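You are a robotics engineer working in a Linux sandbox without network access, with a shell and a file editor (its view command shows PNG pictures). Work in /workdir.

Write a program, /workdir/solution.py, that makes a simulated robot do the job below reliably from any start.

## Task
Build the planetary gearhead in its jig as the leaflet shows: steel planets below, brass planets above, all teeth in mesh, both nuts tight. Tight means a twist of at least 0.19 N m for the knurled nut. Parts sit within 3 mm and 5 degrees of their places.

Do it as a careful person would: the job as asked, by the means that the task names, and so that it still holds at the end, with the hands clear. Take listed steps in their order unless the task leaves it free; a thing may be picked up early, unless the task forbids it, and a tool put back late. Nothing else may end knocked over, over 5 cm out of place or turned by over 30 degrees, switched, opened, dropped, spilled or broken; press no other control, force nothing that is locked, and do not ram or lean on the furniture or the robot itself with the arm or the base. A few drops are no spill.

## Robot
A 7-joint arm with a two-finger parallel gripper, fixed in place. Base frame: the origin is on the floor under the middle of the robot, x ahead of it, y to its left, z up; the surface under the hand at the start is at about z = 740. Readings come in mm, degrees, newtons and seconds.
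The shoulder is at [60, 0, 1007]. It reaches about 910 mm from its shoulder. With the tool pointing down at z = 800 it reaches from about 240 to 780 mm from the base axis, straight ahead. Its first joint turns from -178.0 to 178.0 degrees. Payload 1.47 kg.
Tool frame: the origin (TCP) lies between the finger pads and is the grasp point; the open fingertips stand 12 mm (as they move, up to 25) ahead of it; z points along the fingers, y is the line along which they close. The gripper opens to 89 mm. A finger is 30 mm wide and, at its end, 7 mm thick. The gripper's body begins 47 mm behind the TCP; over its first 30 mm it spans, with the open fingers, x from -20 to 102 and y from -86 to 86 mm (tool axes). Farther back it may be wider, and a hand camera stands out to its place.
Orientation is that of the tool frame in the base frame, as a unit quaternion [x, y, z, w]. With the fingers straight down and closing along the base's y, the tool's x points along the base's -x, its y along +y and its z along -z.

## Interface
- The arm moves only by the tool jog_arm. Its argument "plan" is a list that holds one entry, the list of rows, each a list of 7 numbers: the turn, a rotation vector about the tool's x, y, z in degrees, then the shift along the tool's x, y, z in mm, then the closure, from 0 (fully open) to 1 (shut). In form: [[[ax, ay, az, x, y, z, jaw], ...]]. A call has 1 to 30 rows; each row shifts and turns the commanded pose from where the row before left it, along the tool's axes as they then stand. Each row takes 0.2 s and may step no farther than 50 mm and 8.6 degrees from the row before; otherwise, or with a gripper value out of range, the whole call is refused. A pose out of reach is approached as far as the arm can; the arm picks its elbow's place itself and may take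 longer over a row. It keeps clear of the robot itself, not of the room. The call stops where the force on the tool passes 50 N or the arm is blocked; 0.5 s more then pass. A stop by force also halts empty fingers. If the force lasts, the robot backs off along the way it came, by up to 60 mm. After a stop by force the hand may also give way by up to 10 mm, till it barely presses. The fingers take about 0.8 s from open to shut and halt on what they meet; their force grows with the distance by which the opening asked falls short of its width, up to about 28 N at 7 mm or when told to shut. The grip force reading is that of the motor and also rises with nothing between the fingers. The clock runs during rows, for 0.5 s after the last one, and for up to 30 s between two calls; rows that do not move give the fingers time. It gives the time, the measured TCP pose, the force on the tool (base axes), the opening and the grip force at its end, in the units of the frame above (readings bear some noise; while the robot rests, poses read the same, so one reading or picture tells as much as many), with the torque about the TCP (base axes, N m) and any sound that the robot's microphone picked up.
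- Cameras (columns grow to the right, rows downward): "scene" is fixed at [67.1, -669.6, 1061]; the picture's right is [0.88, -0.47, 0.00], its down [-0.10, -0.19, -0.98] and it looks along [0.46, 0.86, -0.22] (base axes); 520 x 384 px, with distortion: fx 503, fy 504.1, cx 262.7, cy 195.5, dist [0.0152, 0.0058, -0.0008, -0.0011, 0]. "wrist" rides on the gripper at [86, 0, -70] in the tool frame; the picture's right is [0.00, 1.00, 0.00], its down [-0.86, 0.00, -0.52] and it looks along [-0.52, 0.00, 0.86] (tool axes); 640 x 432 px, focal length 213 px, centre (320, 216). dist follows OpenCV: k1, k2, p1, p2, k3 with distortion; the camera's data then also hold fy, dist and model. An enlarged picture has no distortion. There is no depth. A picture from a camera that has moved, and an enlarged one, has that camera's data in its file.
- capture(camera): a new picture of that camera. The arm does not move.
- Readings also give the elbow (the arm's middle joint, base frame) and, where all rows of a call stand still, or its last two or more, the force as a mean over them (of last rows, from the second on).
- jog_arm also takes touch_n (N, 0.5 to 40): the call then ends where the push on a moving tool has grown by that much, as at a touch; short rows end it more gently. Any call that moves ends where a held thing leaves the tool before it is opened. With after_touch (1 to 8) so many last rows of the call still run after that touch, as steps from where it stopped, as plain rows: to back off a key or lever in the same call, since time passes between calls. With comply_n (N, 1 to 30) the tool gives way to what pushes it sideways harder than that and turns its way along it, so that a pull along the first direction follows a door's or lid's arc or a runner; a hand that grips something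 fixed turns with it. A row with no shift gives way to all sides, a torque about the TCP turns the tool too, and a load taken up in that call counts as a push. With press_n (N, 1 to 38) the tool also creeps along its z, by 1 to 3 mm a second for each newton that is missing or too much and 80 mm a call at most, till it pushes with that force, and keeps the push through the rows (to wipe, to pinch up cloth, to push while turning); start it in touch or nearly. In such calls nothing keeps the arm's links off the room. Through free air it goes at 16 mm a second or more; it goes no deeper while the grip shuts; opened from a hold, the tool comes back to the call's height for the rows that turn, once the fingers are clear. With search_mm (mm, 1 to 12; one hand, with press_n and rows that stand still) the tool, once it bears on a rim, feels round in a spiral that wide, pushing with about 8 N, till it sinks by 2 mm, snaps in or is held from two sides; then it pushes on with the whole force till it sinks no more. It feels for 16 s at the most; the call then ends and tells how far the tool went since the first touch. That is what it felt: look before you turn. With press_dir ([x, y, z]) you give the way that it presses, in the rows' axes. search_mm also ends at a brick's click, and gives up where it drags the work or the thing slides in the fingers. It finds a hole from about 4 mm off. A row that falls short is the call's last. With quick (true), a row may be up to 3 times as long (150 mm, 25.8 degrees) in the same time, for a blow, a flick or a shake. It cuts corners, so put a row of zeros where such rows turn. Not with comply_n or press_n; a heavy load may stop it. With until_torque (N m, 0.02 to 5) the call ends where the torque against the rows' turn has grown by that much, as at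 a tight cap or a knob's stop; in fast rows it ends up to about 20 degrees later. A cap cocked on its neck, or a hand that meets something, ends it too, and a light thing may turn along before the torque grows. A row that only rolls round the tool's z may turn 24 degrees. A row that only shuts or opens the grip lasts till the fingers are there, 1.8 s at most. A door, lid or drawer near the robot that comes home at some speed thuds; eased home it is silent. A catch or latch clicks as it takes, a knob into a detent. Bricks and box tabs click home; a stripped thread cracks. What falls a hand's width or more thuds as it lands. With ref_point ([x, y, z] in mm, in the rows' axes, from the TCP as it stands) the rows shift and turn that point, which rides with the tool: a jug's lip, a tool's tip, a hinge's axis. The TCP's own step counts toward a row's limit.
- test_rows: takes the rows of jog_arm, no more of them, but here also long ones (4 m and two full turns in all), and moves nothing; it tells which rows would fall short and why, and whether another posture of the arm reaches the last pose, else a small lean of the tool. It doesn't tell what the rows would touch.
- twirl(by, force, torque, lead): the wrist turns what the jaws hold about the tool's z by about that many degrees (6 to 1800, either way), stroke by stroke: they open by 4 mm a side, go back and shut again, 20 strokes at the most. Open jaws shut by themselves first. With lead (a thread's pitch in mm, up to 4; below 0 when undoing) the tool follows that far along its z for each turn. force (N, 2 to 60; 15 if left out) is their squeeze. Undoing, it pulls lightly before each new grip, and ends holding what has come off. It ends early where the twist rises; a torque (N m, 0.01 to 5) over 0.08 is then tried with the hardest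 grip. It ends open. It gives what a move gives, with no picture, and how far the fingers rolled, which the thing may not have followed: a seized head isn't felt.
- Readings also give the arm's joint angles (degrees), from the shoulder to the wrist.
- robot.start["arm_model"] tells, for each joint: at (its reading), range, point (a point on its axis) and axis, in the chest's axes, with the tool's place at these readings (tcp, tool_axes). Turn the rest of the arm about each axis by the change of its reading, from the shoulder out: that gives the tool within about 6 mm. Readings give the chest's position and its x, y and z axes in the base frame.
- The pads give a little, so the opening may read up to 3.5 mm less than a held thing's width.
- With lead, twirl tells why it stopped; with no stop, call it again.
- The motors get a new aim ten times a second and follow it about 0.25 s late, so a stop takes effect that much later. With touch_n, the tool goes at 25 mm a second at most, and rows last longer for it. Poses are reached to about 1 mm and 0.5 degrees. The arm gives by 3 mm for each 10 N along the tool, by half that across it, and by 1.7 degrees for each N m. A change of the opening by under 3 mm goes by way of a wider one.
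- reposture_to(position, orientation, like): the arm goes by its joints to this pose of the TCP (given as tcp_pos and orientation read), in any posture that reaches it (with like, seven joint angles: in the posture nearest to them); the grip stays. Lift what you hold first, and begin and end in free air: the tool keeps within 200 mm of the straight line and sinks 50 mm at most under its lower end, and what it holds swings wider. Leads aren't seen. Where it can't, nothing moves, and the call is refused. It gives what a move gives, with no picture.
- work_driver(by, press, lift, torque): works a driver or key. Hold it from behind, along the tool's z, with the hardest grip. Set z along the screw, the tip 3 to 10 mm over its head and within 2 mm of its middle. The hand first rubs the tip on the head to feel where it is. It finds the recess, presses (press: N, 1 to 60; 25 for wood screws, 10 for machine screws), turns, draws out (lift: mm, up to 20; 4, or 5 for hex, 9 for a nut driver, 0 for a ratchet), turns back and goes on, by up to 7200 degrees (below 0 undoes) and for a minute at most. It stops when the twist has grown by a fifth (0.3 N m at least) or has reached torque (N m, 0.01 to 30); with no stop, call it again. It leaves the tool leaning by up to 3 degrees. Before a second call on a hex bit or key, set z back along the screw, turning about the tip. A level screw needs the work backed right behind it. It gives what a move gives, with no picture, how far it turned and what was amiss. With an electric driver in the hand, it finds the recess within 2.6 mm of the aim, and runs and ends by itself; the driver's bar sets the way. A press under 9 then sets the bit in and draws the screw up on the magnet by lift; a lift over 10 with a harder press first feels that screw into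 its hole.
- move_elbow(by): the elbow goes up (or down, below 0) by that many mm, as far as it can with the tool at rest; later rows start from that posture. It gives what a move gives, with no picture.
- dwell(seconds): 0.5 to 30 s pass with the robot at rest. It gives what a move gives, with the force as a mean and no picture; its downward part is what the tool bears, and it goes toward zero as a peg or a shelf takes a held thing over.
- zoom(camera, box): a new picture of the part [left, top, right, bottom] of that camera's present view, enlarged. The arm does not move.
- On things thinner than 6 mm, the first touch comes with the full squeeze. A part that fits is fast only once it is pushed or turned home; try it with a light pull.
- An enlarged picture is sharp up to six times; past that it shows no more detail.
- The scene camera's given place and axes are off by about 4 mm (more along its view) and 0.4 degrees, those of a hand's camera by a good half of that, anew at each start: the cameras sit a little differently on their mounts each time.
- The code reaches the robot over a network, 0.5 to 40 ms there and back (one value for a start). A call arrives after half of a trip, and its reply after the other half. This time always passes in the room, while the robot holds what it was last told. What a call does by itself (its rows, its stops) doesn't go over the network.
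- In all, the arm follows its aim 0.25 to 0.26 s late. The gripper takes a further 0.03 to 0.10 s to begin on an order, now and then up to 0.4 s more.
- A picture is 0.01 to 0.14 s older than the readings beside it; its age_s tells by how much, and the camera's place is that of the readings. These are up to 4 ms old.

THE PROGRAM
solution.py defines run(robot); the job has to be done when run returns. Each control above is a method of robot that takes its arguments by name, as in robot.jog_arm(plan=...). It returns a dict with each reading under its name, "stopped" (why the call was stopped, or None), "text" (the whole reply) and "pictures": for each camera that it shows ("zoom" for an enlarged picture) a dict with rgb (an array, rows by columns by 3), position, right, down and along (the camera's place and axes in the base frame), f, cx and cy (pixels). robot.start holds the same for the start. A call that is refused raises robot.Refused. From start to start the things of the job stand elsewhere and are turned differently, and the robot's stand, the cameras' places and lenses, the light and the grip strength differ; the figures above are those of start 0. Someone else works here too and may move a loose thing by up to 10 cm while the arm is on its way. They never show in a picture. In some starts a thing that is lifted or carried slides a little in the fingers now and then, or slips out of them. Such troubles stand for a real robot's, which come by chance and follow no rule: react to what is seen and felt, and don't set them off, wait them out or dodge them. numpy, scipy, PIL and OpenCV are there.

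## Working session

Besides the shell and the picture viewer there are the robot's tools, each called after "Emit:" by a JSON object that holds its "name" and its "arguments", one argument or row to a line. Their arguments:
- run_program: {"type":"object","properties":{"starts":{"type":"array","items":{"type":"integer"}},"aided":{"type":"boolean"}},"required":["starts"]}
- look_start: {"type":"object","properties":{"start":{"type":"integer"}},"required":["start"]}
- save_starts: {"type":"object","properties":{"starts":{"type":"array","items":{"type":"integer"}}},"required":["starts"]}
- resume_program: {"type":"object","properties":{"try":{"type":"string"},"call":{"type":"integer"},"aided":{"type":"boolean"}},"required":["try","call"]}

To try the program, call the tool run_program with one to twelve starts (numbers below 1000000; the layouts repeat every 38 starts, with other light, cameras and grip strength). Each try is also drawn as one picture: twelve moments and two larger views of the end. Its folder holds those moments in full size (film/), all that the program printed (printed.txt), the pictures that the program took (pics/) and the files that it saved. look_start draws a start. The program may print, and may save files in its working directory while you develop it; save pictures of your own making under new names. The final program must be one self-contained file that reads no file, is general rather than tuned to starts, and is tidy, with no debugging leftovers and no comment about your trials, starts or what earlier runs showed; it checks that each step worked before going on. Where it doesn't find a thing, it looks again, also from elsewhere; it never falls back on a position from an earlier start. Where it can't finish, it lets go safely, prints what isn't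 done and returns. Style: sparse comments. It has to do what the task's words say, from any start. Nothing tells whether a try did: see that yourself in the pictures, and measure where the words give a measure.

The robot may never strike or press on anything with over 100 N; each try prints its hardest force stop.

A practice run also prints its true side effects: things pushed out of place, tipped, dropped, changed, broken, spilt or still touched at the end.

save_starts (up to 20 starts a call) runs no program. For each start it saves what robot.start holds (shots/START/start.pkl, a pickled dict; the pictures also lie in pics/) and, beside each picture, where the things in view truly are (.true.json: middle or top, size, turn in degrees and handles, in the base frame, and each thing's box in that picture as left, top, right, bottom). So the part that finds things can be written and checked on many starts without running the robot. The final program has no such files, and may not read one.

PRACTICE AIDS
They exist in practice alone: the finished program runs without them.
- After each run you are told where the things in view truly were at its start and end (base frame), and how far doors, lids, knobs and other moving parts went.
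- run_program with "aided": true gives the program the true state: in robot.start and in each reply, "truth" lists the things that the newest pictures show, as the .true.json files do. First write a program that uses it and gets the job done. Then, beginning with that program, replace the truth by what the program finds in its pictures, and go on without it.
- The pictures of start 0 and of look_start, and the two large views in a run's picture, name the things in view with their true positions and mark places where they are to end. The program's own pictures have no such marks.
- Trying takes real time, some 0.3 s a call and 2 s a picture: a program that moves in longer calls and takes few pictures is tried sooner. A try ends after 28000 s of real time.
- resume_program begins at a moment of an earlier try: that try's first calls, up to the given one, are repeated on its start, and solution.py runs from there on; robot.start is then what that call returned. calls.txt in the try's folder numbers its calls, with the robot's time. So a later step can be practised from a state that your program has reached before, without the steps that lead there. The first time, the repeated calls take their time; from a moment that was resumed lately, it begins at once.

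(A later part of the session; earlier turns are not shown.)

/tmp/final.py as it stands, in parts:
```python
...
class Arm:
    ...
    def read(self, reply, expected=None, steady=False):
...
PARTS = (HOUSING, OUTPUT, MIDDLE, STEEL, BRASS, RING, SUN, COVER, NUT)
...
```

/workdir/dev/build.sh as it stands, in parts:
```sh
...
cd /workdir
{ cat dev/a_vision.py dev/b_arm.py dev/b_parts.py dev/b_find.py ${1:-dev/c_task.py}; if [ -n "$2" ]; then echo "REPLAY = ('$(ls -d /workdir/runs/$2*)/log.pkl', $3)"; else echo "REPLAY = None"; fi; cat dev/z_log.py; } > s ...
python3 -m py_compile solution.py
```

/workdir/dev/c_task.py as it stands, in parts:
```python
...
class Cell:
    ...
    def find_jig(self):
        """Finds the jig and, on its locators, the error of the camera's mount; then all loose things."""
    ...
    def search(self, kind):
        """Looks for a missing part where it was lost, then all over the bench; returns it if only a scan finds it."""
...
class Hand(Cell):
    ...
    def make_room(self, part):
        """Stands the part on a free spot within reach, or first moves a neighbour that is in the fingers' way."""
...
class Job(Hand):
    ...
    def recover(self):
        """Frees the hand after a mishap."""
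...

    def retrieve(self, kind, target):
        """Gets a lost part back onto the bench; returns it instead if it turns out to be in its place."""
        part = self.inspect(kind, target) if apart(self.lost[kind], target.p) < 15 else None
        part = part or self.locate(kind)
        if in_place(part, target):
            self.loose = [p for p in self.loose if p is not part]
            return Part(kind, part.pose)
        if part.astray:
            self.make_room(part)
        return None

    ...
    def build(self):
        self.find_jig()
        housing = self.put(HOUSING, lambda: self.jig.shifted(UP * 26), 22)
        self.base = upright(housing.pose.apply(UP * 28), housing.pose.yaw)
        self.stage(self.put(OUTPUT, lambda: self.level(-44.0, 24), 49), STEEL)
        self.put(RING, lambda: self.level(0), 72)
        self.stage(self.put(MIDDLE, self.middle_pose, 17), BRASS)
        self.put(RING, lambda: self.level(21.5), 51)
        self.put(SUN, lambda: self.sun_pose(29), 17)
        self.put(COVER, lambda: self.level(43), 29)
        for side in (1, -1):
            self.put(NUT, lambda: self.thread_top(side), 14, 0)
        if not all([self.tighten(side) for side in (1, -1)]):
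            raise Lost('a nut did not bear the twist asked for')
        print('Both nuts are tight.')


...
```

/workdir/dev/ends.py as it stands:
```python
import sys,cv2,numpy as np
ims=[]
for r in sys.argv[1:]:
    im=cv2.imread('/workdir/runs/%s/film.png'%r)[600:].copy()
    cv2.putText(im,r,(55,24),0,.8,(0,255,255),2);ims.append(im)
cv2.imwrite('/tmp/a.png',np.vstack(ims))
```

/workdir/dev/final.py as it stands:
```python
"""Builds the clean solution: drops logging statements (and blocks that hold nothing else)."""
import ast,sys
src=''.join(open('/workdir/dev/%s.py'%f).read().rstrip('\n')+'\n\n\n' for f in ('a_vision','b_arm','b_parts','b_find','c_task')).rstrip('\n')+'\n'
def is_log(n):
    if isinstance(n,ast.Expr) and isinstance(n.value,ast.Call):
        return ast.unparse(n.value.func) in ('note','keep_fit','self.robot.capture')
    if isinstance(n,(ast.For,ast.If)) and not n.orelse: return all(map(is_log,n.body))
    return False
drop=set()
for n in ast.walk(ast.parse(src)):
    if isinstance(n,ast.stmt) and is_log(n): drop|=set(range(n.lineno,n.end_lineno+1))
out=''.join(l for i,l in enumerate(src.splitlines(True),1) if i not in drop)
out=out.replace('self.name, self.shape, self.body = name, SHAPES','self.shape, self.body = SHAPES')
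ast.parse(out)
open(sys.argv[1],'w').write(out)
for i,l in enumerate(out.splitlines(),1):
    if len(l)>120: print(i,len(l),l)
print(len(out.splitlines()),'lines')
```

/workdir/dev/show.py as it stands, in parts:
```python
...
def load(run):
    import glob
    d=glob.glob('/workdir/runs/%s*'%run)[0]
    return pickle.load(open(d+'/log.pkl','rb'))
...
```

View /tmp/b.png

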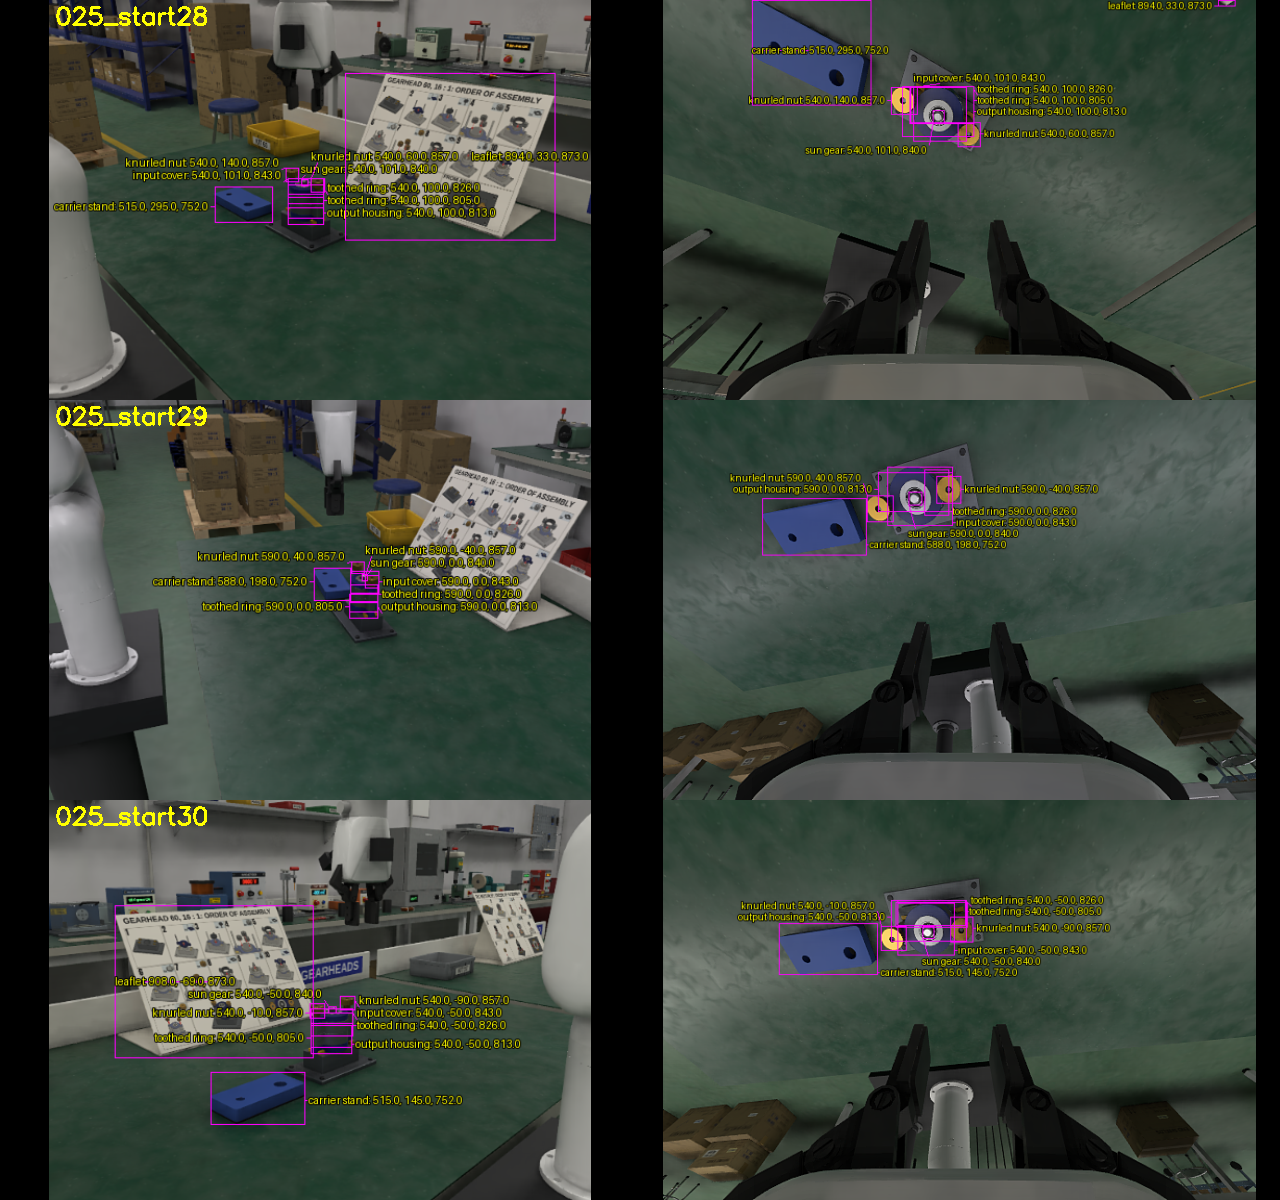

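View /tmp/a.png

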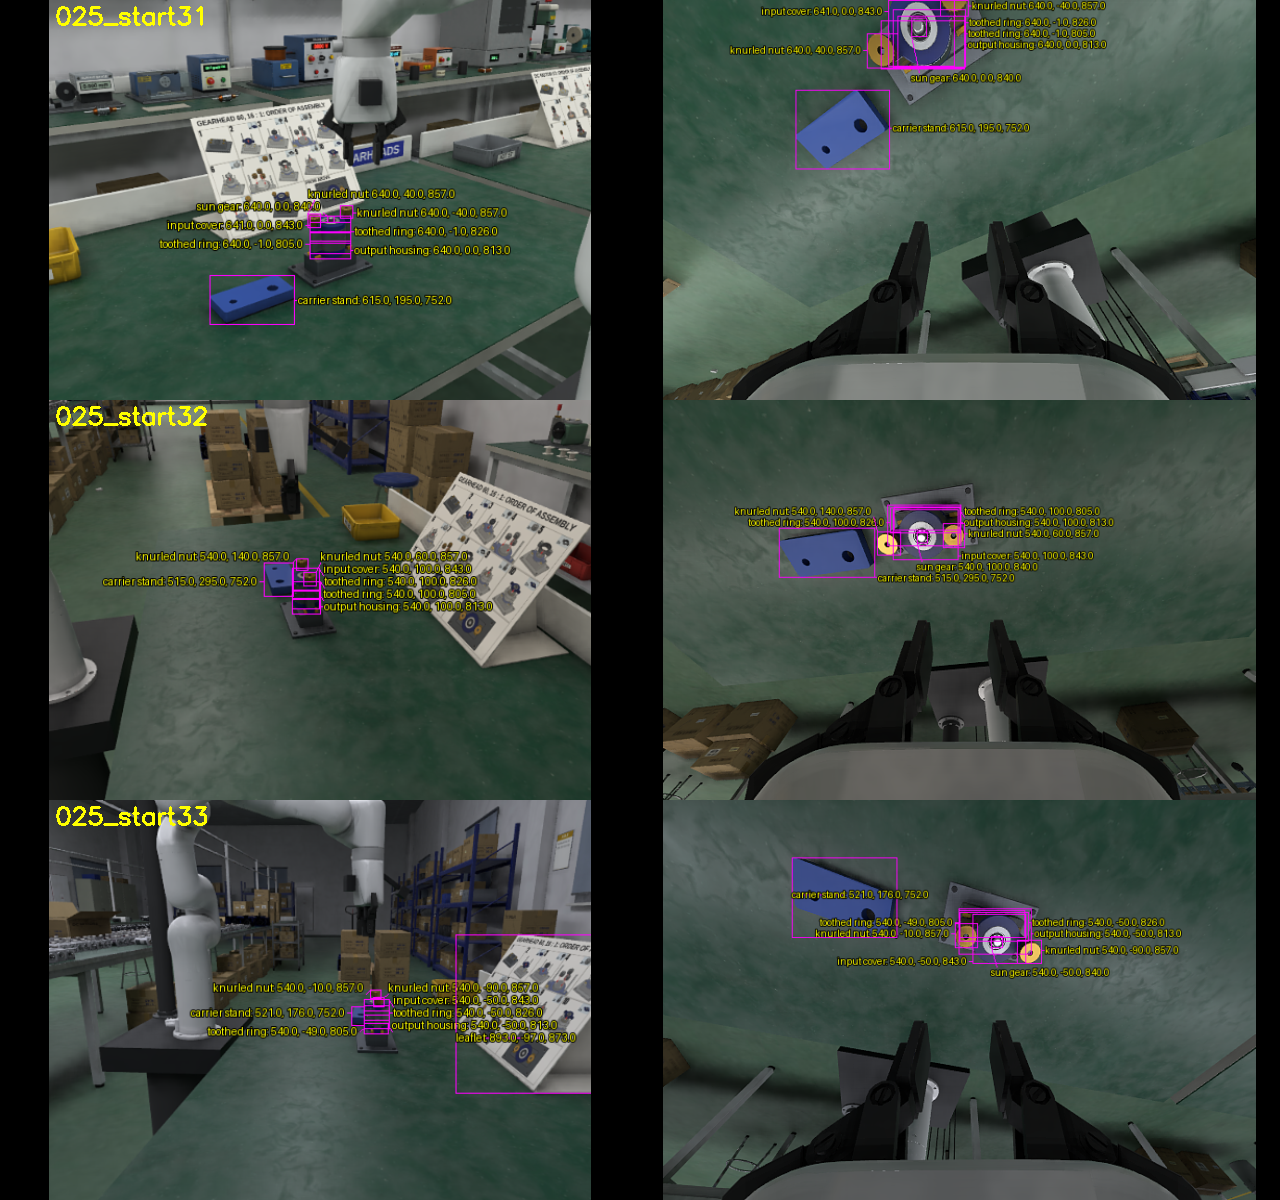

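```bash
cd /workdir && cat > dev/inside.py <<'E'
import sys,json,glob,cv2,numpy as np
rows=[]
for arg in sys.argv[1:]:
    run,x,y=arg.split(',');row=[]
    metas=[(f,json.load(open(f))) for f in sorted(glob.glob('/workdir/runs/%s/pics/*_zoom.json'%run))]
    for z,name in ((815.3,'lower ring on'),(855.5,'sun in')):
        P=np.array([float(x),float(y),z]);hits=[]
        for f,m in metas:
            R=np.array([m['right'],m['down'],m['along']]);d=R@(P-m['position'])
            px=np.array([m['cx'],m['cy']])+m['f']*d[:2]/d[2]
            if abs(m['position'][2]-z-175)<2.6 and np.linalg.norm(px-[320,216])<30: hits.append(f)
        im=cv2.imread(hits[-1][:-4]+'png')[46:386,150:490] if hits else np.zeros((340,340,3),'u1')
        im=(255*(im/255)**.7).astype('u1');cv2.putText(im,run[-2:]+' '+name,(4,18),0,.6,(0,255,255),2);row.append(im)
    rows.append(np.hstack(row))
cv2.imwrite('/tmp/a.png',np.vstack([np.hstack(rows[i:i+2]) for i in range(0,len(rows),2)]))
E
python3 dev/inside.py 025_start28,540,100 025_start29,590,0 025_start30,540,-50 025_start31,640,0 025_start32,540,100 025_start33,540,-50
```

```text
(no output)
```

View /tmp/a.png

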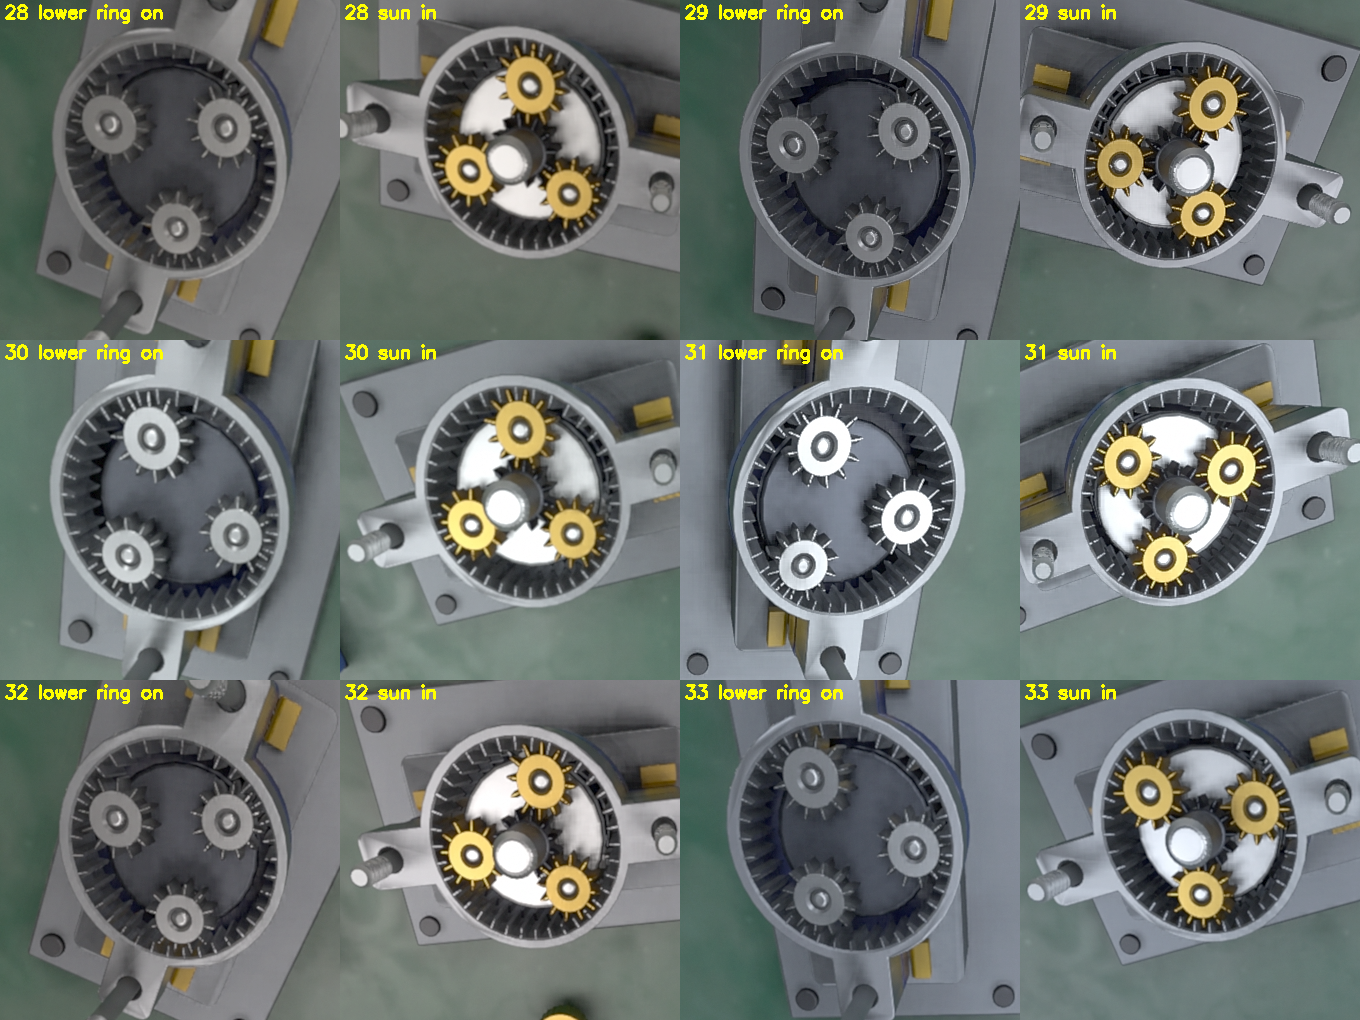

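Emit:
{"name": "run_program", "arguments": {
  "starts": [34,35,36,37]
}}

```text
start 34: the program ran to its end; ended at 1394 s after 560 calls; force stops 0; side effects: none; picture: runs/026_start34/film.png
truly, at the start (base frame, mm): output housing middle [346.0, 223.0, 788.0], turned 59.0 degrees; output carrier middle [695.0, 240.0, 772.0], turned 109.0 degrees; middle carrier middle [661.0, -11.0, 768.0], turned -102.0 degrees; sun gear middle [569.0, 386.0, 756.0], turned 150.0 degrees; steel planet gear middle [594.0, -208.0, 746.0], turned 14.0 degrees; steel planet gear middle [448.0, -241.0, 746.0], turned -78.0 degrees; steel planet gear middle [321.0, -178.0, 746.0], turned -78.0 degrees; toothed ring middle [543.0, -364.0, 751.0], turned 152.0 degrees; brass planet gear middle [390.0, 44.0, 746.0], turned -14.0 degrees; brass planet gear middle [403.0, -35.0, 746.0], turned 81.0 degrees; brass planet gear middle [660.0, 131.0, 746.0], turned 84.0 degrees; toothed ring middle [634.0, -108.0, 751.0], turned 164.0 degrees; input cover middle [654.0, 11.0, 746.0], turned -77.0 degrees; knurled nut middle [352.0, -236.0, 750.0], turned -81.0 degrees; knurled nut middle [723.0, -84.0, 750.0], turned -123.0 degrees; carrier stand middle [515.0, 195.0, 752.0], turned -90.0 degrees
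truly, at the end (base frame, mm): output housing middle [540.0, -1.0, 813.0], turned -90.0 degrees; sun gear middle [540.0, -1.0, 840.0], turned 106.0 degrees; toothed ring middle [540.0, 0.0, 826.0], turned 89.0 degrees; toothed ring middle [540.0, -1.0, 805.0], turned 90.0 degrees; input cover middle [540.0, 0.0, 843.0], turned -91.0 degrees; knurled nut middle [540.0, 39.0, 857.0], turned -98.0 degrees; knurled nut middle [540.0, -41.0, 857.0], turned -123.0 degrees; carrier stand middle [515.0, 195.0, 752.0], turned -90.0 degrees; leaflet middle [879.0, 33.0, 873.0], turned -95.0 degrees
In place: output housing.
In place: output carrier.
In place: steel planet.
In place: steel planet.
In place: steel planet.
In place: toothed ring.
In place: middle carrier.
In place: brass planet.
In place: brass planet.
In place: brass planet.
In place: toothed ring.
In place: sun gear.
In place: input cover.
In place: knurled nut.
In place: knurled nut.
Both nuts are tight.

start 35: the program ran to its end; ended at 1433 s after 616 calls; force stops 0; side effects: none; picture: runs/026_start35/film.png
truly, at the start (base frame, mm): output housing middle [685.0, 170.0, 788.0], turned -72.0 degrees; output carrier middle [436.0, 123.0, 772.0], turned -94.0 degrees; middle carrier middle [663.0, 53.0, 768.0], turned 85.0 degrees; sun gear middle [579.0, 269.0, 756.0], turned -48.0 degrees; steel planet gear middle [466.0, -109.0, 746.0], turned 174.0 degrees; steel planet gear middle [685.0, -62.0, 746.0], turned 59.0 degrees; steel planet gear middle [461.0, -257.0, 746.0], turned 12.0 degrees; toothed ring middle [438.0, -32.0, 751.0], turned 164.0 degrees; brass planet gear middle [510.0, -234.0, 746.0], turned 101.0 degrees; brass planet gear middle [637.0, -312.0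, 746.0], turned -99.0 degrees; brass planet gear middle [438.0, 70.0, 746.0], turned -9.0 degrees; toothed ring middle [689.0, -168.0, 751.0], turned 73.0 degrees; input cover middle [642.0, 46.0, 746.0], turned -96.0 degrees; knurled nut middle [405.0, -315.0, 750.0], turned 27.0 degrees; knurled nut middle [637.0, -42.0, 750.0], turned 7.0 degrees; carrier stand middle [515.0, 195.0, 752.0], turned -90.0 degrees
truly, at the end (base frame, mm): output housing middle [540.0, 0.0, 813.0], turned 89.0 degrees; sun gear middle [540.0, 0.0, 840.0], turned -109.0 degrees; toothed ring middle [540.0, 0.0, 805.0], turned -91.0 degrees; toothed ring middle [540.0, 1.0, 826.0], turned 89.0 degrees; input cover middle [540.0, 1.0, 843.0], turned -91.0 degrees; knurled nut middle [540.0, -40.0, 857.0], turned 27.0 degrees; knurled nut middle [540.0, 40.0, 857.0], turned -50.0 degrees; carrier stand middle [515.0, 195.0, 752.0], turned -90.0 degrees; leaflet middle [871.0, -9.0, 873.0], turned -95.0 degrees
In place: output housing.
In place: output carrier.
In place: steel planet.
In place: steel planet.
In place: steel planet.
In place: toothed ring.
In place: middle carrier.
In place: brass planet.
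In place: brass planet.
In place: brass planet.
In place: toothed ring.
In place: sun gear.
In place: input cover.
Mishap: the knurled nut slipped out of the fingers.
In place: knurled nut.
In place: knurled nut.
Both nuts are tight.

start 36: the program ran to its end; ended at 1843 s after 672 calls; force stops 0; side effects: none; picture: runs/026_start36/film.png
truly, at the start (base frame, mm): output housing middle [468.0, -137.0, 788.0], turned 148.0 degrees; output carrier middle [416.0, 27.0, 772.0], turned 83.0 degrees; middle carrier middle [515.0, 31.0, 756.0], turned -176.0 degrees; sun gear middle [810.0, 159.0, 756.0], turned -50.0 degrees; steel planet gear middle [481.0, -400.0, 746.0], turned -167.0 degrees; steel planet gear middle [700.0, -159.0, 746.0], turned -111.0 degrees; steel planet gear middle [482.0, -263.0, 746.0], turned 155.0 degrees; toothed ring middle [695.0, 115.0, 751.0], turned 168.0 degrees; brass planet gear middle [554.0, -175.0, 746.0], turned -29.0 degrees; brass planet gear middle [691.0, -25.0, 746.0], turned 104.0 degrees; brass planet gear middle [692.0, 26.0, 746.0], turned -89.0 degrees; toothed ring middle [620.0, -336.0, 751.0], turned -34.0 degrees; input cover middle [775.0, -285.0, 746.0], turned -170.0 degrees; knurled nut middle [735.0, -392.0, 750.0], turned 0.0 degrees; knurled nut middle [326.0, -251.0, 750.0], turned -55.0 degrees; carrier stand middle [565.0, 145.0, 752.0], turned -90.0 degrees
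truly, at the end (base frame, mm): output housing middle [590.0, -50.0, 813.0], turned 91.0 degrees; sun gear middle [590.0, -49.0, 840.0], turned 160.0 degrees; toothed ring middle [590.0, -50.0, 805.0], turned 91.0 degrees; toothed ring middle [590.0, -50.0, 826.0], turned -89.0 degrees; input cover middle [590.0, -50.0, 843.0], turned 91.0 degrees; knurled nut middle [590.0, -10.0, 857.0], turned -96.0 degrees; knurled nut middle [590.0, -90.0, 857.0], turned -82.0 degrees; carrier stand middle [565.0, 145.0, 752.0], turned -90.0 degrees
In place: output housing.
In place: output carrier.
In place: steel planet.
In place: steel planet.
In place: steel planet.
In place: toothed ring.
In place: middle carrier.
In place: brass planet.
In place: brass planet.
In place: brass planet.
In place: toothed ring.
Mishap: the sun gear has tipped in the fingers.
In place: sun gear.
In place: input cover.
In place: knurled nut.
In place: knurled nut.
Both nuts are tight.

start 37: the program ran to its end; ended at 1453 s after 658 calls; force stops 1, the hardest at 50 N; side effects: none; picture: runs/026_start37/film.png
truly, at the start (base frame, mm): output housing middle [681.0, 297.0, 788.0], turned -140.0 degrees; output carrier middle [341.0, 110.0, 772.0], turned 178.0 degrees; middle carrier middle [525.0, -67.0, 758.0], turned 112.0 degrees; sun gear middle [413.0, 374.0, 756.0], turned 34.0 degrees; steel planet gear middle [549.0, -58.0, 746.0], turned -80.0 degrees; steel planet gear middle [414.0, -167.0, 746.0], turned -97.0 degrees; steel planet gear middle [721.0, -147.0, 746.0], turned 119.0 degrees; toothed ring middle [366.0, 25.0, 751.0], turned 24.0 degrees; brass planet gear middle [630.0, 44.0, 746.0], turned -18.0 degrees; brass planet gear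 middle [736.0, 31.0, 746.0], turned -29.0 degrees; brass planet gear middle [616.0, -115.0, 746.0], turned 109.0 degrees; toothed ring middle [535.0, -149.0, 751.0], turned 168.0 degrees; input cover middle [349.0, 200.0, 746.0], turned -11.0 degrees; knurled nut middle [427.0, 122.0, 750.0], turned 39.0 degrees; knurled nut middle [677.0, 8.0, 750.0], turned -7.0 degrees; carrier stand middle [515.0, 295.0, 752.0], turned -90.0 degrees
truly, at the end (base frame, mm): output housing middle [540.0, 100.0, 813.0], turned -90.0 degrees; sun gear middle [540.0, 100.0, 840.0], turned -8.0 degrees; toothed ring middle [540.0, 100.0, 805.0], turned -90.0 degrees; toothed ring middle [540.0, 100.0, 826.0], turned -90.0 degrees; input cover middle [540.0, 100.0, 843.0], turned 90.0 degrees; knurled nut middle [540.0, 140.0, 857.0], turned -56.0 degrees; knurled nut middle [540.0, 60.0, 857.0], turned -45.0 degrees; carrier stand middle [515.0, 295.0, 752.0], turned -90.0 degrees; leaflet middle [878.0, 93.0, 873.0], turned -92.0 degrees
In place: output housing.
In place: output carrier.
Mishap: the fingers met something beside the steel planet.
In place: steel planet.
In place: steel planet.
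In place: steel planet.
In place: toothed ring.
In place: middle carrier.
In place: brass planet.
In place: brass planet.
In place: brass planet.
Mishap: the toothed ring slipped out of the fingers.
Mishap: the toothed ring slipped out of the fingers.
In place: toothed ring.
In place: sun gear.
In place: input cover.
In place: knurled nut.
In place: knurled nut.
Both nuts are tight.
```

```bash
cd /workdir; awk '{print $4}' runs/026_start37/calls.txt | sort | uniq -c; awk 'NF>4' runs/026_start37/calls.txt | head; cat > /tmp/ls.py <<'E'
import sys,json,glob,numpy as np
T={int(l.split()[0]):l.split()[1] for l in open('/workdir/runs/%s/calls.txt'%sys.argv[1])}
for f in sorted(glob.glob('/workdir/runs/%s/pics/*_zoom.json'%sys.argv[1])):
    m=json.load(open(f));n=int(f.split('/')[-1].split('_')[0])
    R=np.array([m['right'],m['down'],m['along']]);ray=np.array([(320-m['cx'])/m['f'],(216-m['cy'])/m['f'],1])@R
    p=np.array(m['position']);q=p+ray*(752-p[2])/ray[2]
    if int(sys.argv[2])<=n<=int(sys.argv[3]): print(n,p.round(),'->',q[:2].round(),int(m['f']))
E
python3 /tmp/ls.py 026_start37 100 330 | head -90
```

```text
    463 jog_arm
      6 reposture_to
     10 twirl
    179 zoom
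100 [378. 186. 880.] -> [326.  73.] 953
104 [614. 146. 953.] -> [448.  44.] 948
111 [543. 146. 977.] -> [540.  87.] 633
113 [580.  80. 979.] -> [530. 106.] 625
115 [555.  12. 990.] -> [550. -54.] 540
118 [616. -81. 990.] -> [552. -58.] 549
120 [643. -69. 867.] -> [550. -57.] 1277
128 [580. 124. 989.] -> [526.  91.] 628
130 [503. 126. 992.] -> [554.  91.] 633
133 [494. -13. 989.] -> [547. -56.] 541
135 [608. -18. 990.] -> [553. -56.] 541
137 [639. -28. 858.] -> [553. -46.] 1277
142 [640. -29. 840.] -> [553. -47.] 1273
145 [581. 162. 952.] -> [470. -10.] 1273
152 [522. 142. 990.] -> [548.  85.] 630
154 [588. 100. 992.] -> [524. 100.] 638
156 [ 485. -160.  989.] -> [ 418. -165.] 542
158 [ 390. -101.  992.] -> [ 414. -162.] 544
161 [ 497. -197.  856.] -> [ 415. -166.] 1277
165 [ 497. -200.  840.] -> [ 415. -166.] 1273
168 [540. 206. 951.] -> [527.   4.] 1277
175 [505. 126. 991.] -> [554.  91.] 633
177 [580. 123. 991.] -> [527.  92.] 633
180 [ 668. -100.  989.] -> [ 718. -143.] 541
182 [735. -92. 991.] -> [ 722. -143.] 582
184 [ 809. -173.  856.] -> [ 722. -147.] 1273
190 [ 809. -174.  840.] -> [ 723. -147.] 1273
194 [652.  98. 952.] -> [444. 100.] 1277
203 [564.  63. 990.] -> [533. 113.] 625
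205 [566. 139. 989.] -> [532.  86.] 628
207 [411.  79. 991.] -> [369.  28.] 547
209 [411. -30. 989.] -> [370.  23.] 544
211 [424.  89. 863.] -> [362.  19.] 519
216 [424.  88. 837.] -> [359.  17.] 416
219 [577.  22. 962.] -> [478. 242.] 418
227 [586.  93. 990.] -> [524. 102.] 628
229 [516.  60. 990.] -> [551. 115.] 633
232 [ 428.  298. 1070.] -> [343. 280.] 416
234 [ 492.  361. 1071.] -> [546. 483.] 397
236 [ 570.  235. 1067.] -> [654. 341.] 392
238 [ 490.  190. 1071.] -> [405. 197.] 414
241 [ 528.   74. 1069.] -> [445. 101.] 410
243 [ 614.   96. 1070.] -> [723. 176.] 394
245 [ 620.  -48. 1072.] -> [746.  -2.] 396
247 [ 531.  -52. 1068.] -> [458.  -2.] 414
249 [ 500. -170. 1071.] -> [ 444. -106.] 416
251 [ 589. -193. 1070.] -> [ 721. -179.] 396
253 [ 519. -324. 1070.] -> [ 653. -345.] 394
255 [ 443. -279. 1068.] -> [ 404. -202.] 410
257 [ 355. -367. 1072.] -> [ 339. -283.] 416
260 [ 422. -430. 1070.] -> [ 544. -486.] 393
265 [ 530. -103.  944.] -> [516. -56.] 608
267 [466. -55. 942.] -> [516. -56.] 603
269 [565. -40. 941.] -> [515. -56.] 597
271 [ 512. -109.  942.] -> [516. -56.] 597
274 [529. -30. 906.] -> [517. -52.] 1040
278 [537. -18. 866.] -> [516. -53.] 773
286 [510. -89. 992.] -> [460. -44.] 545
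289 [398. -79. 990.] -> [455. -43.] 547
291 [535. -74. 872.] -> [452. -38.] 1145
295 [536. -74. 849.] -> [450. -37.] 966
298 [612.  51. 953.] -> [453. 161.] 958
307 [610.  51. 912.] -> [484. 141.] 958
312 [584. 116. 997.] -> [524.  93.] 630
314 [ 539.   56. 1001.] -> [542. 118.] 636
316 [637. -28. 990.] -> [632.  40.] 547
318 [696.  65. 988.] -> [636.  45.] 534
321 [725.  38. 857.] -> [633.  44.] 1273
326 [722.  40. 840.] -> [632.  44.] 1277
329 [549.  -4. 952.] -> [510. 203.] 1277
```

View /workdir/runs/026_start37/film.png

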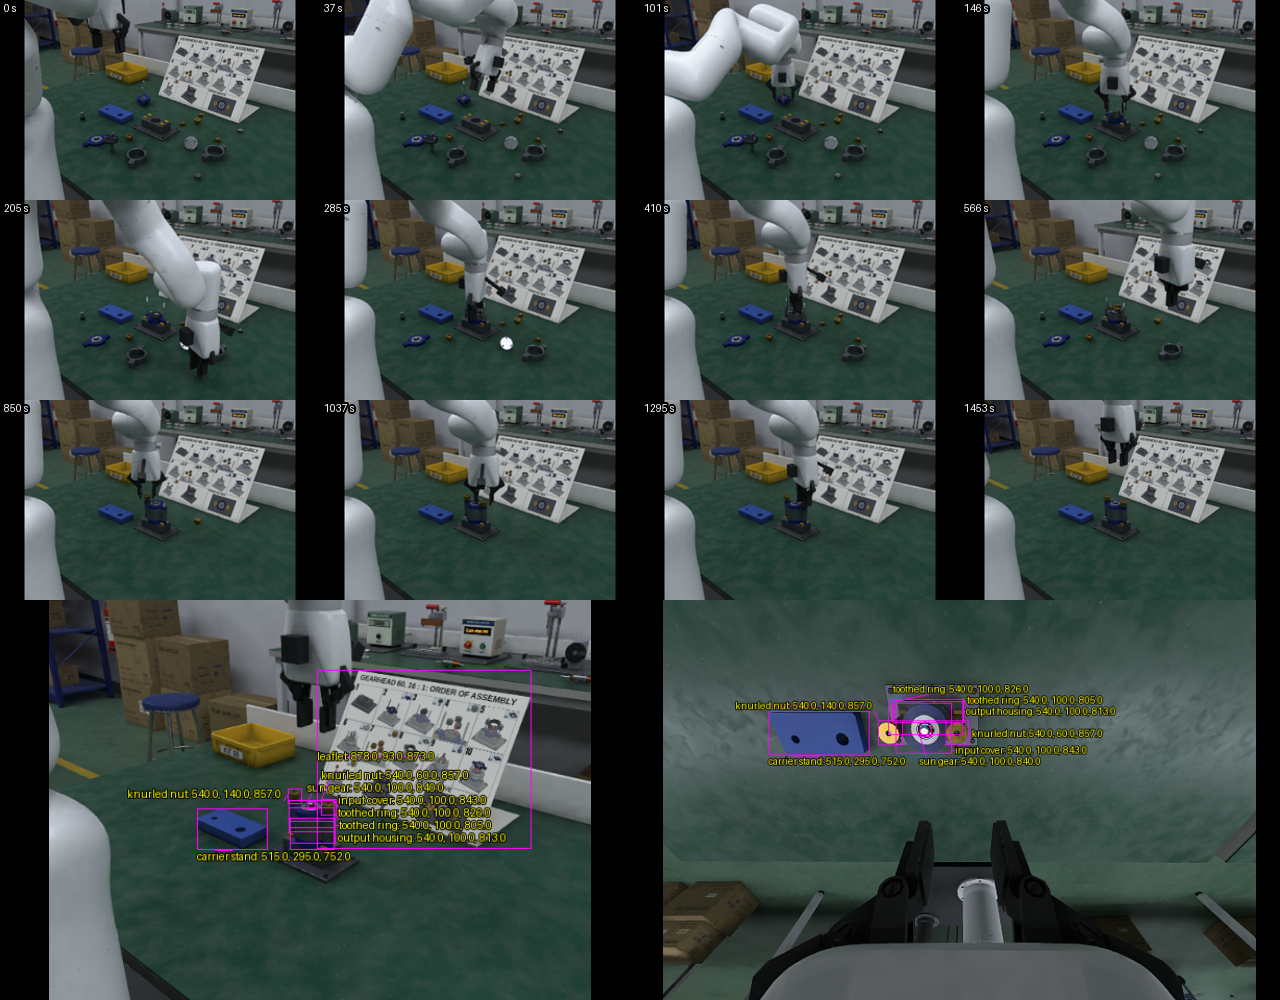

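```bash
cd /workdir && sed -n 118,128p runs/026_start37/calls.txt; python3 - <<'E'
import cv2,numpy as np
ims=[]
for n in (115,120,133,137):
    im=cv2.imread('/workdir/runs/026_start37/pics/%03d_zoom.png'%n);im=(255*(im/255)**.7).astype('u1');cv2.putText(im,str(n),(4,20),0,.7,(0,255,255),2);ims.append(im)
cv2.imwrite('/tmp/b.png',np.vstack([np.hstack(ims[:2]),np.hstack(ims[2:])]))
E
python3 dev/ends.py 026_start34 026_start35 026_start36; cp /tmp/a.png /tmp/c.png; python3 dev/inside.py 026_start34,540,0 026_start35,540,0 026_start36,590,-50 026_start37,540,100
```

```text
118 180.1 s jog_arm
119 181.5 s jog_arm
120 181.5 s zoom
121 182.5 s jog_arm
122 185.8 s jog_arm
123 185.9 s zoom
124 187.8 s jog_arm
125 190.0 s jog_arm
126 191.2 s jog_arm
127 192.3 s jog_arm
128 194.0 s jog_arm
```

View /tmp/b.png

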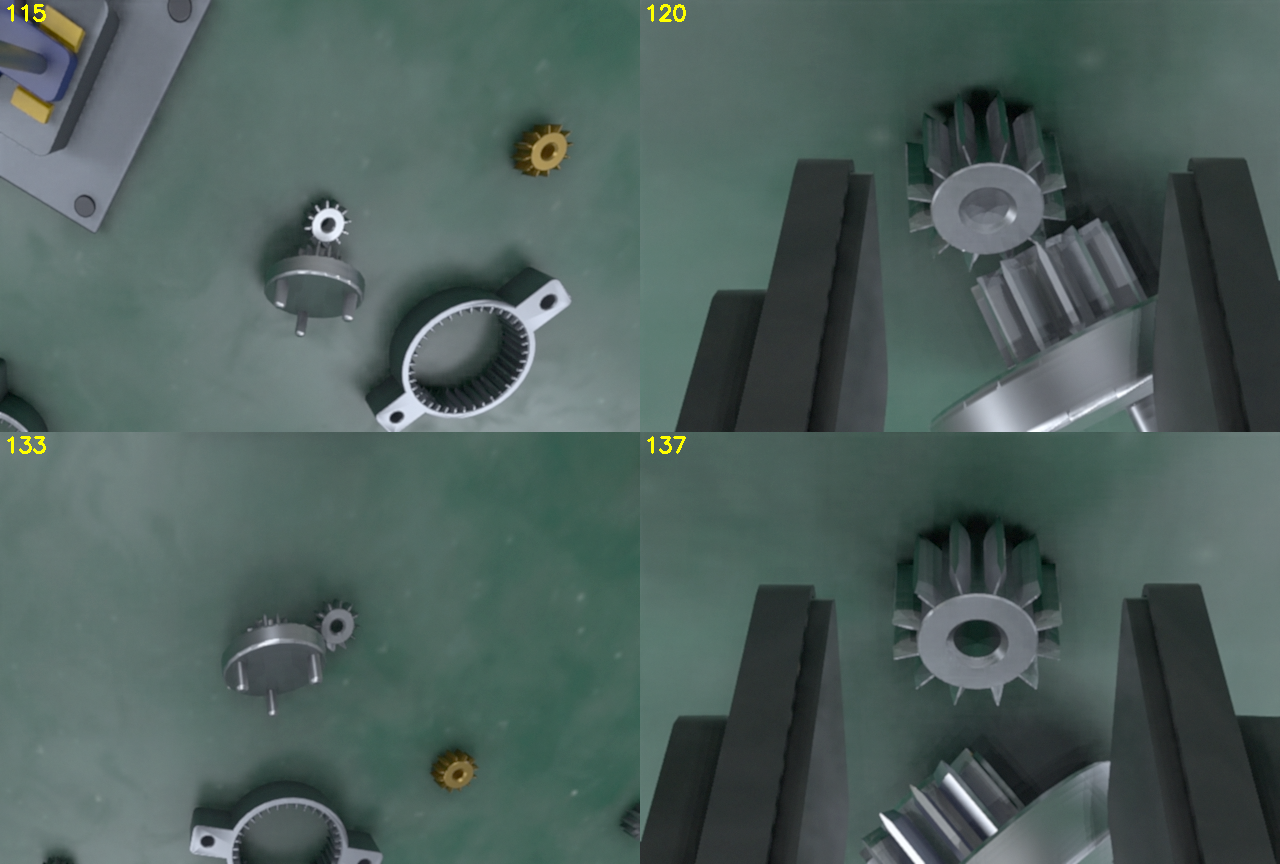

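View /tmp/a.png

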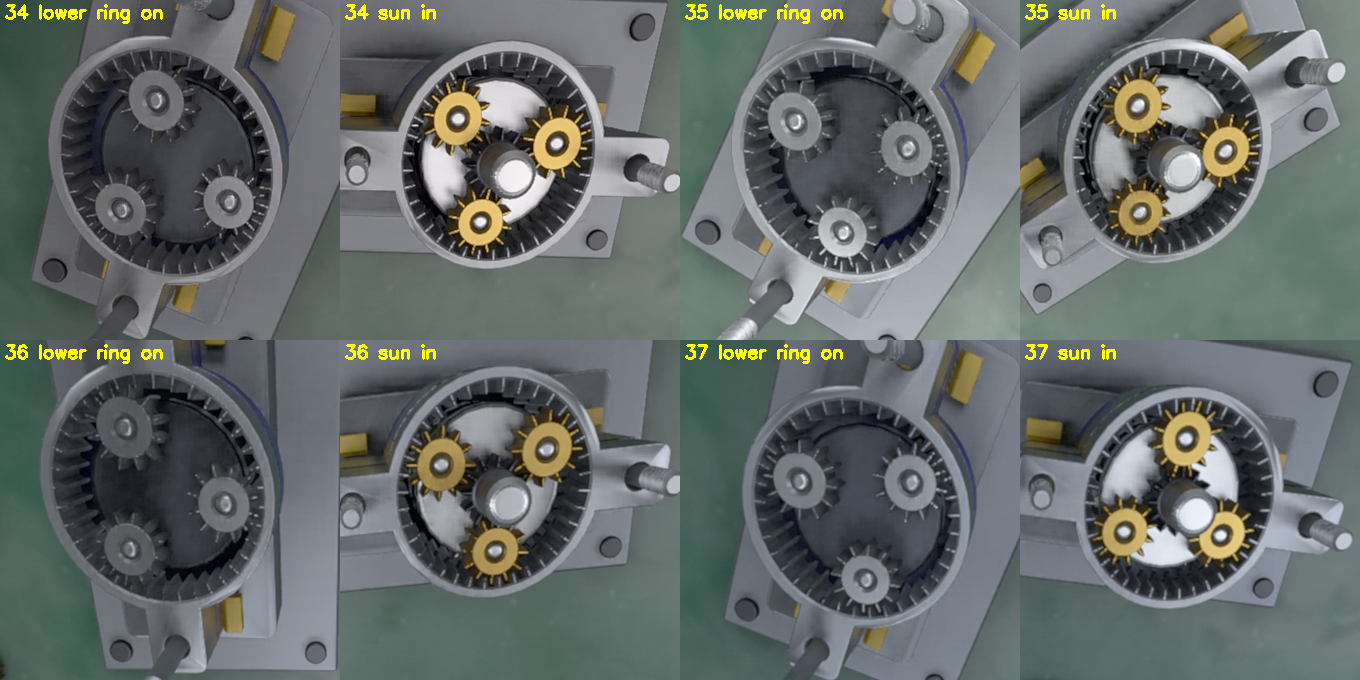

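View /tmp/c.png

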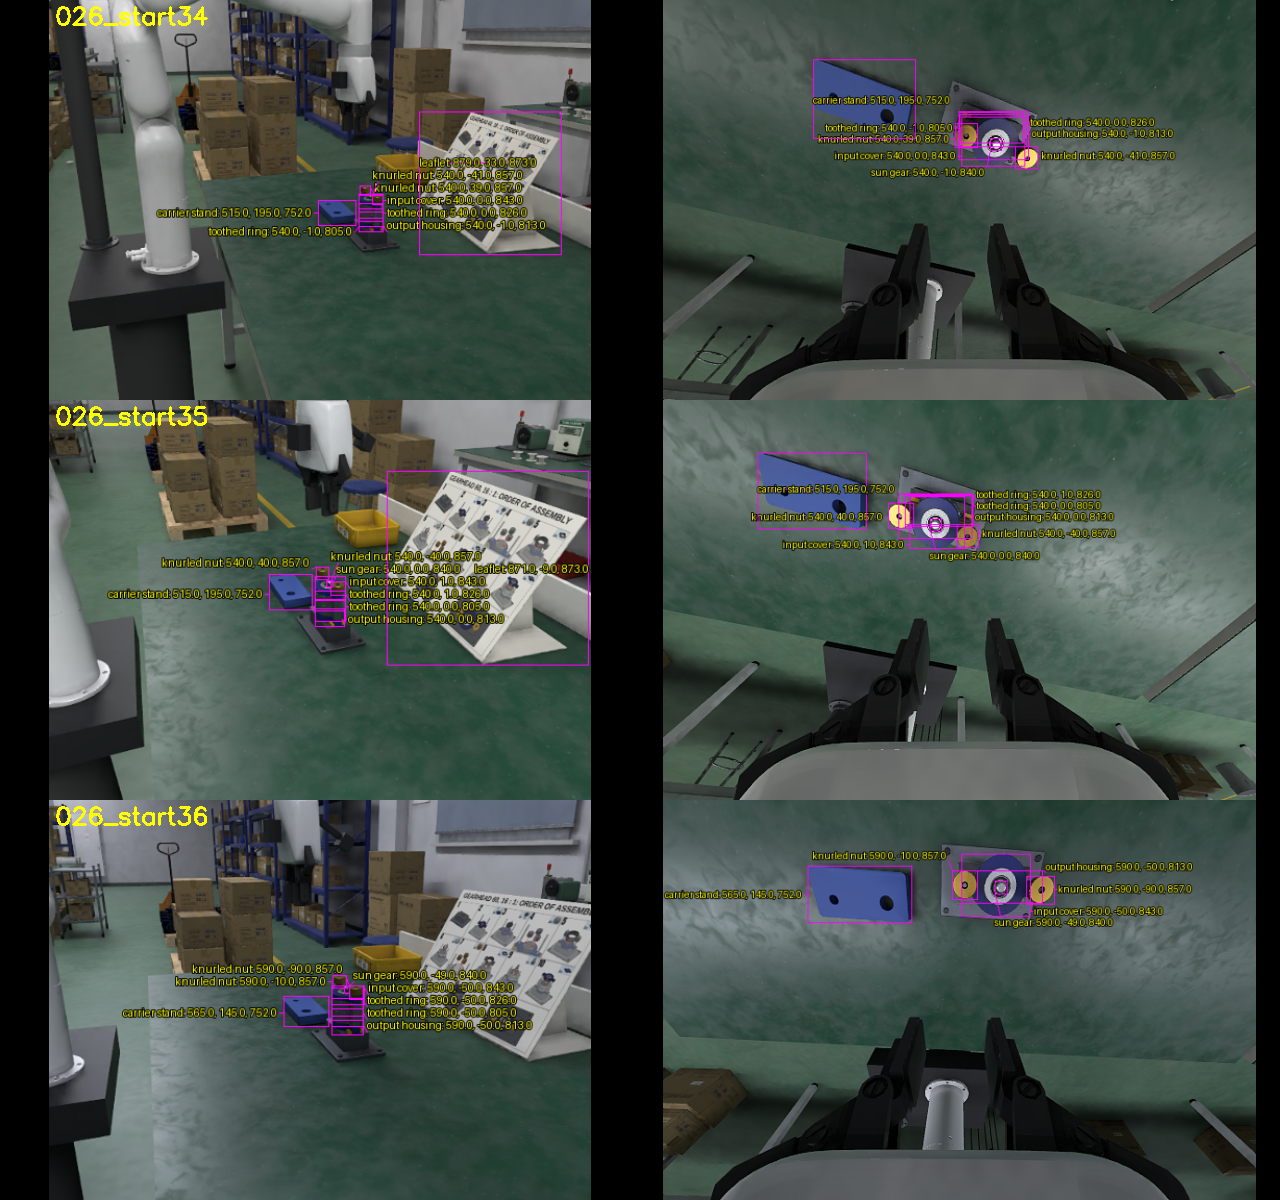

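```bash
cd /workdir && rm -rf dev_bak_026 && cp -r dev dev_bak_026 && python3 - <<'E'
s=open('dev/c_task.py').read()
a="    def retrieve(self, kind, target):\n"
b='''    def tidy(self):
        """Stands up the parts that lie about, so that the fingers do not run into them."""
        for kind in filter(self.missing, PARTS):
            try:
                part = self.search(kind)
                if part and part.astray:
                    self.make_room(part)
            except self.mishaps as trouble:
                print(f'Mishap: {trouble}.')
                self.recover()
        self.mirages = []

'''
assert a in s; s=s.replace(a,b+a)
a="        self.find_jig()\n"
assert s.count(a)==1; s=s.replace(a,a+"        self.tidy()\n")
open('dev/c_task.py','w').write(s)
E
python3 dev/final.py /workdir/solution.py && cp solution.py final_v3.py.txt && diff final_v2.py.txt solution.py; grep -n "class Part" -A32 solution.py | head -60; OMP_NUM_THREADS=1 python3 -c "import solution; print([k.label for k in solution.PARTS])"
```

```text
2049 lines
1880a1881,1892
>     def tidy(self):
>         """Stands up the parts that lie about, so that the fingers do not run into them."""
>         for kind in filter(self.missing, PARTS):
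>             try:
>                 part = self.search(kind)
>                 if part and part.astray:
>                     self.make_room(part)
>             except self.mishaps as trouble:
>                 print(f'Mishap: {trouble}.')
>                 self.recover()
>         self.mirages = []
> 
2009a2022
>         self.tidy()
768:class Part:
769-    """fit: 1 where its model fits the pictures as well as usual; astray: it has fallen or rests on other things."""
770-
771-    def __init__(self, kind, pose, fit=1.0, astray=False):
772-        self.kind, self.pose, self.fit, self.astray = kind, pose, fit, astray
773-
774-    @property
775-    def face(self):
776-        return self.pose.apply(UP * self.kind.face)
777-
778-    @property
779-    def middle(self):
780-        return self.pose.apply(self.kind.body.middle)
781-
782-    @property
783-    def fallen(self):
784-        return self.pose.R[2, 2] < np.cos(np.radians(8))
785-
786-    @property
787-    def shape(self):
788-        return self.kind.body.shape if self.fallen else self.kind.shape
789-
790-    @property
791-    def tops(self):
792-        return self.pose.apply(self.kind.body.points if self.fallen else self.kind.tops)
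793-
794-    def covers(self, other, view):
795-        """Whether the other's middle lies within this one's outline, in the view or from straight above."""
796-        outline = self.pose.apply(self.kind.tops[self.kind.tops[:, 2] < self.kind.face + 15])
797-        if outside(outline[:, :2], other.face[None, :2])[0] < 0:
798-            return True
799-        if self.kind in (JIG, STAND) and other.kind in (OUTPUT, MIDDLE):
800-            return False
['output housing', 'output carrier', 'middle carrier', 'steel planet', 'brass planet', 'toothed ring', 'sun gear', 'input cover', 'knurled nut']
```

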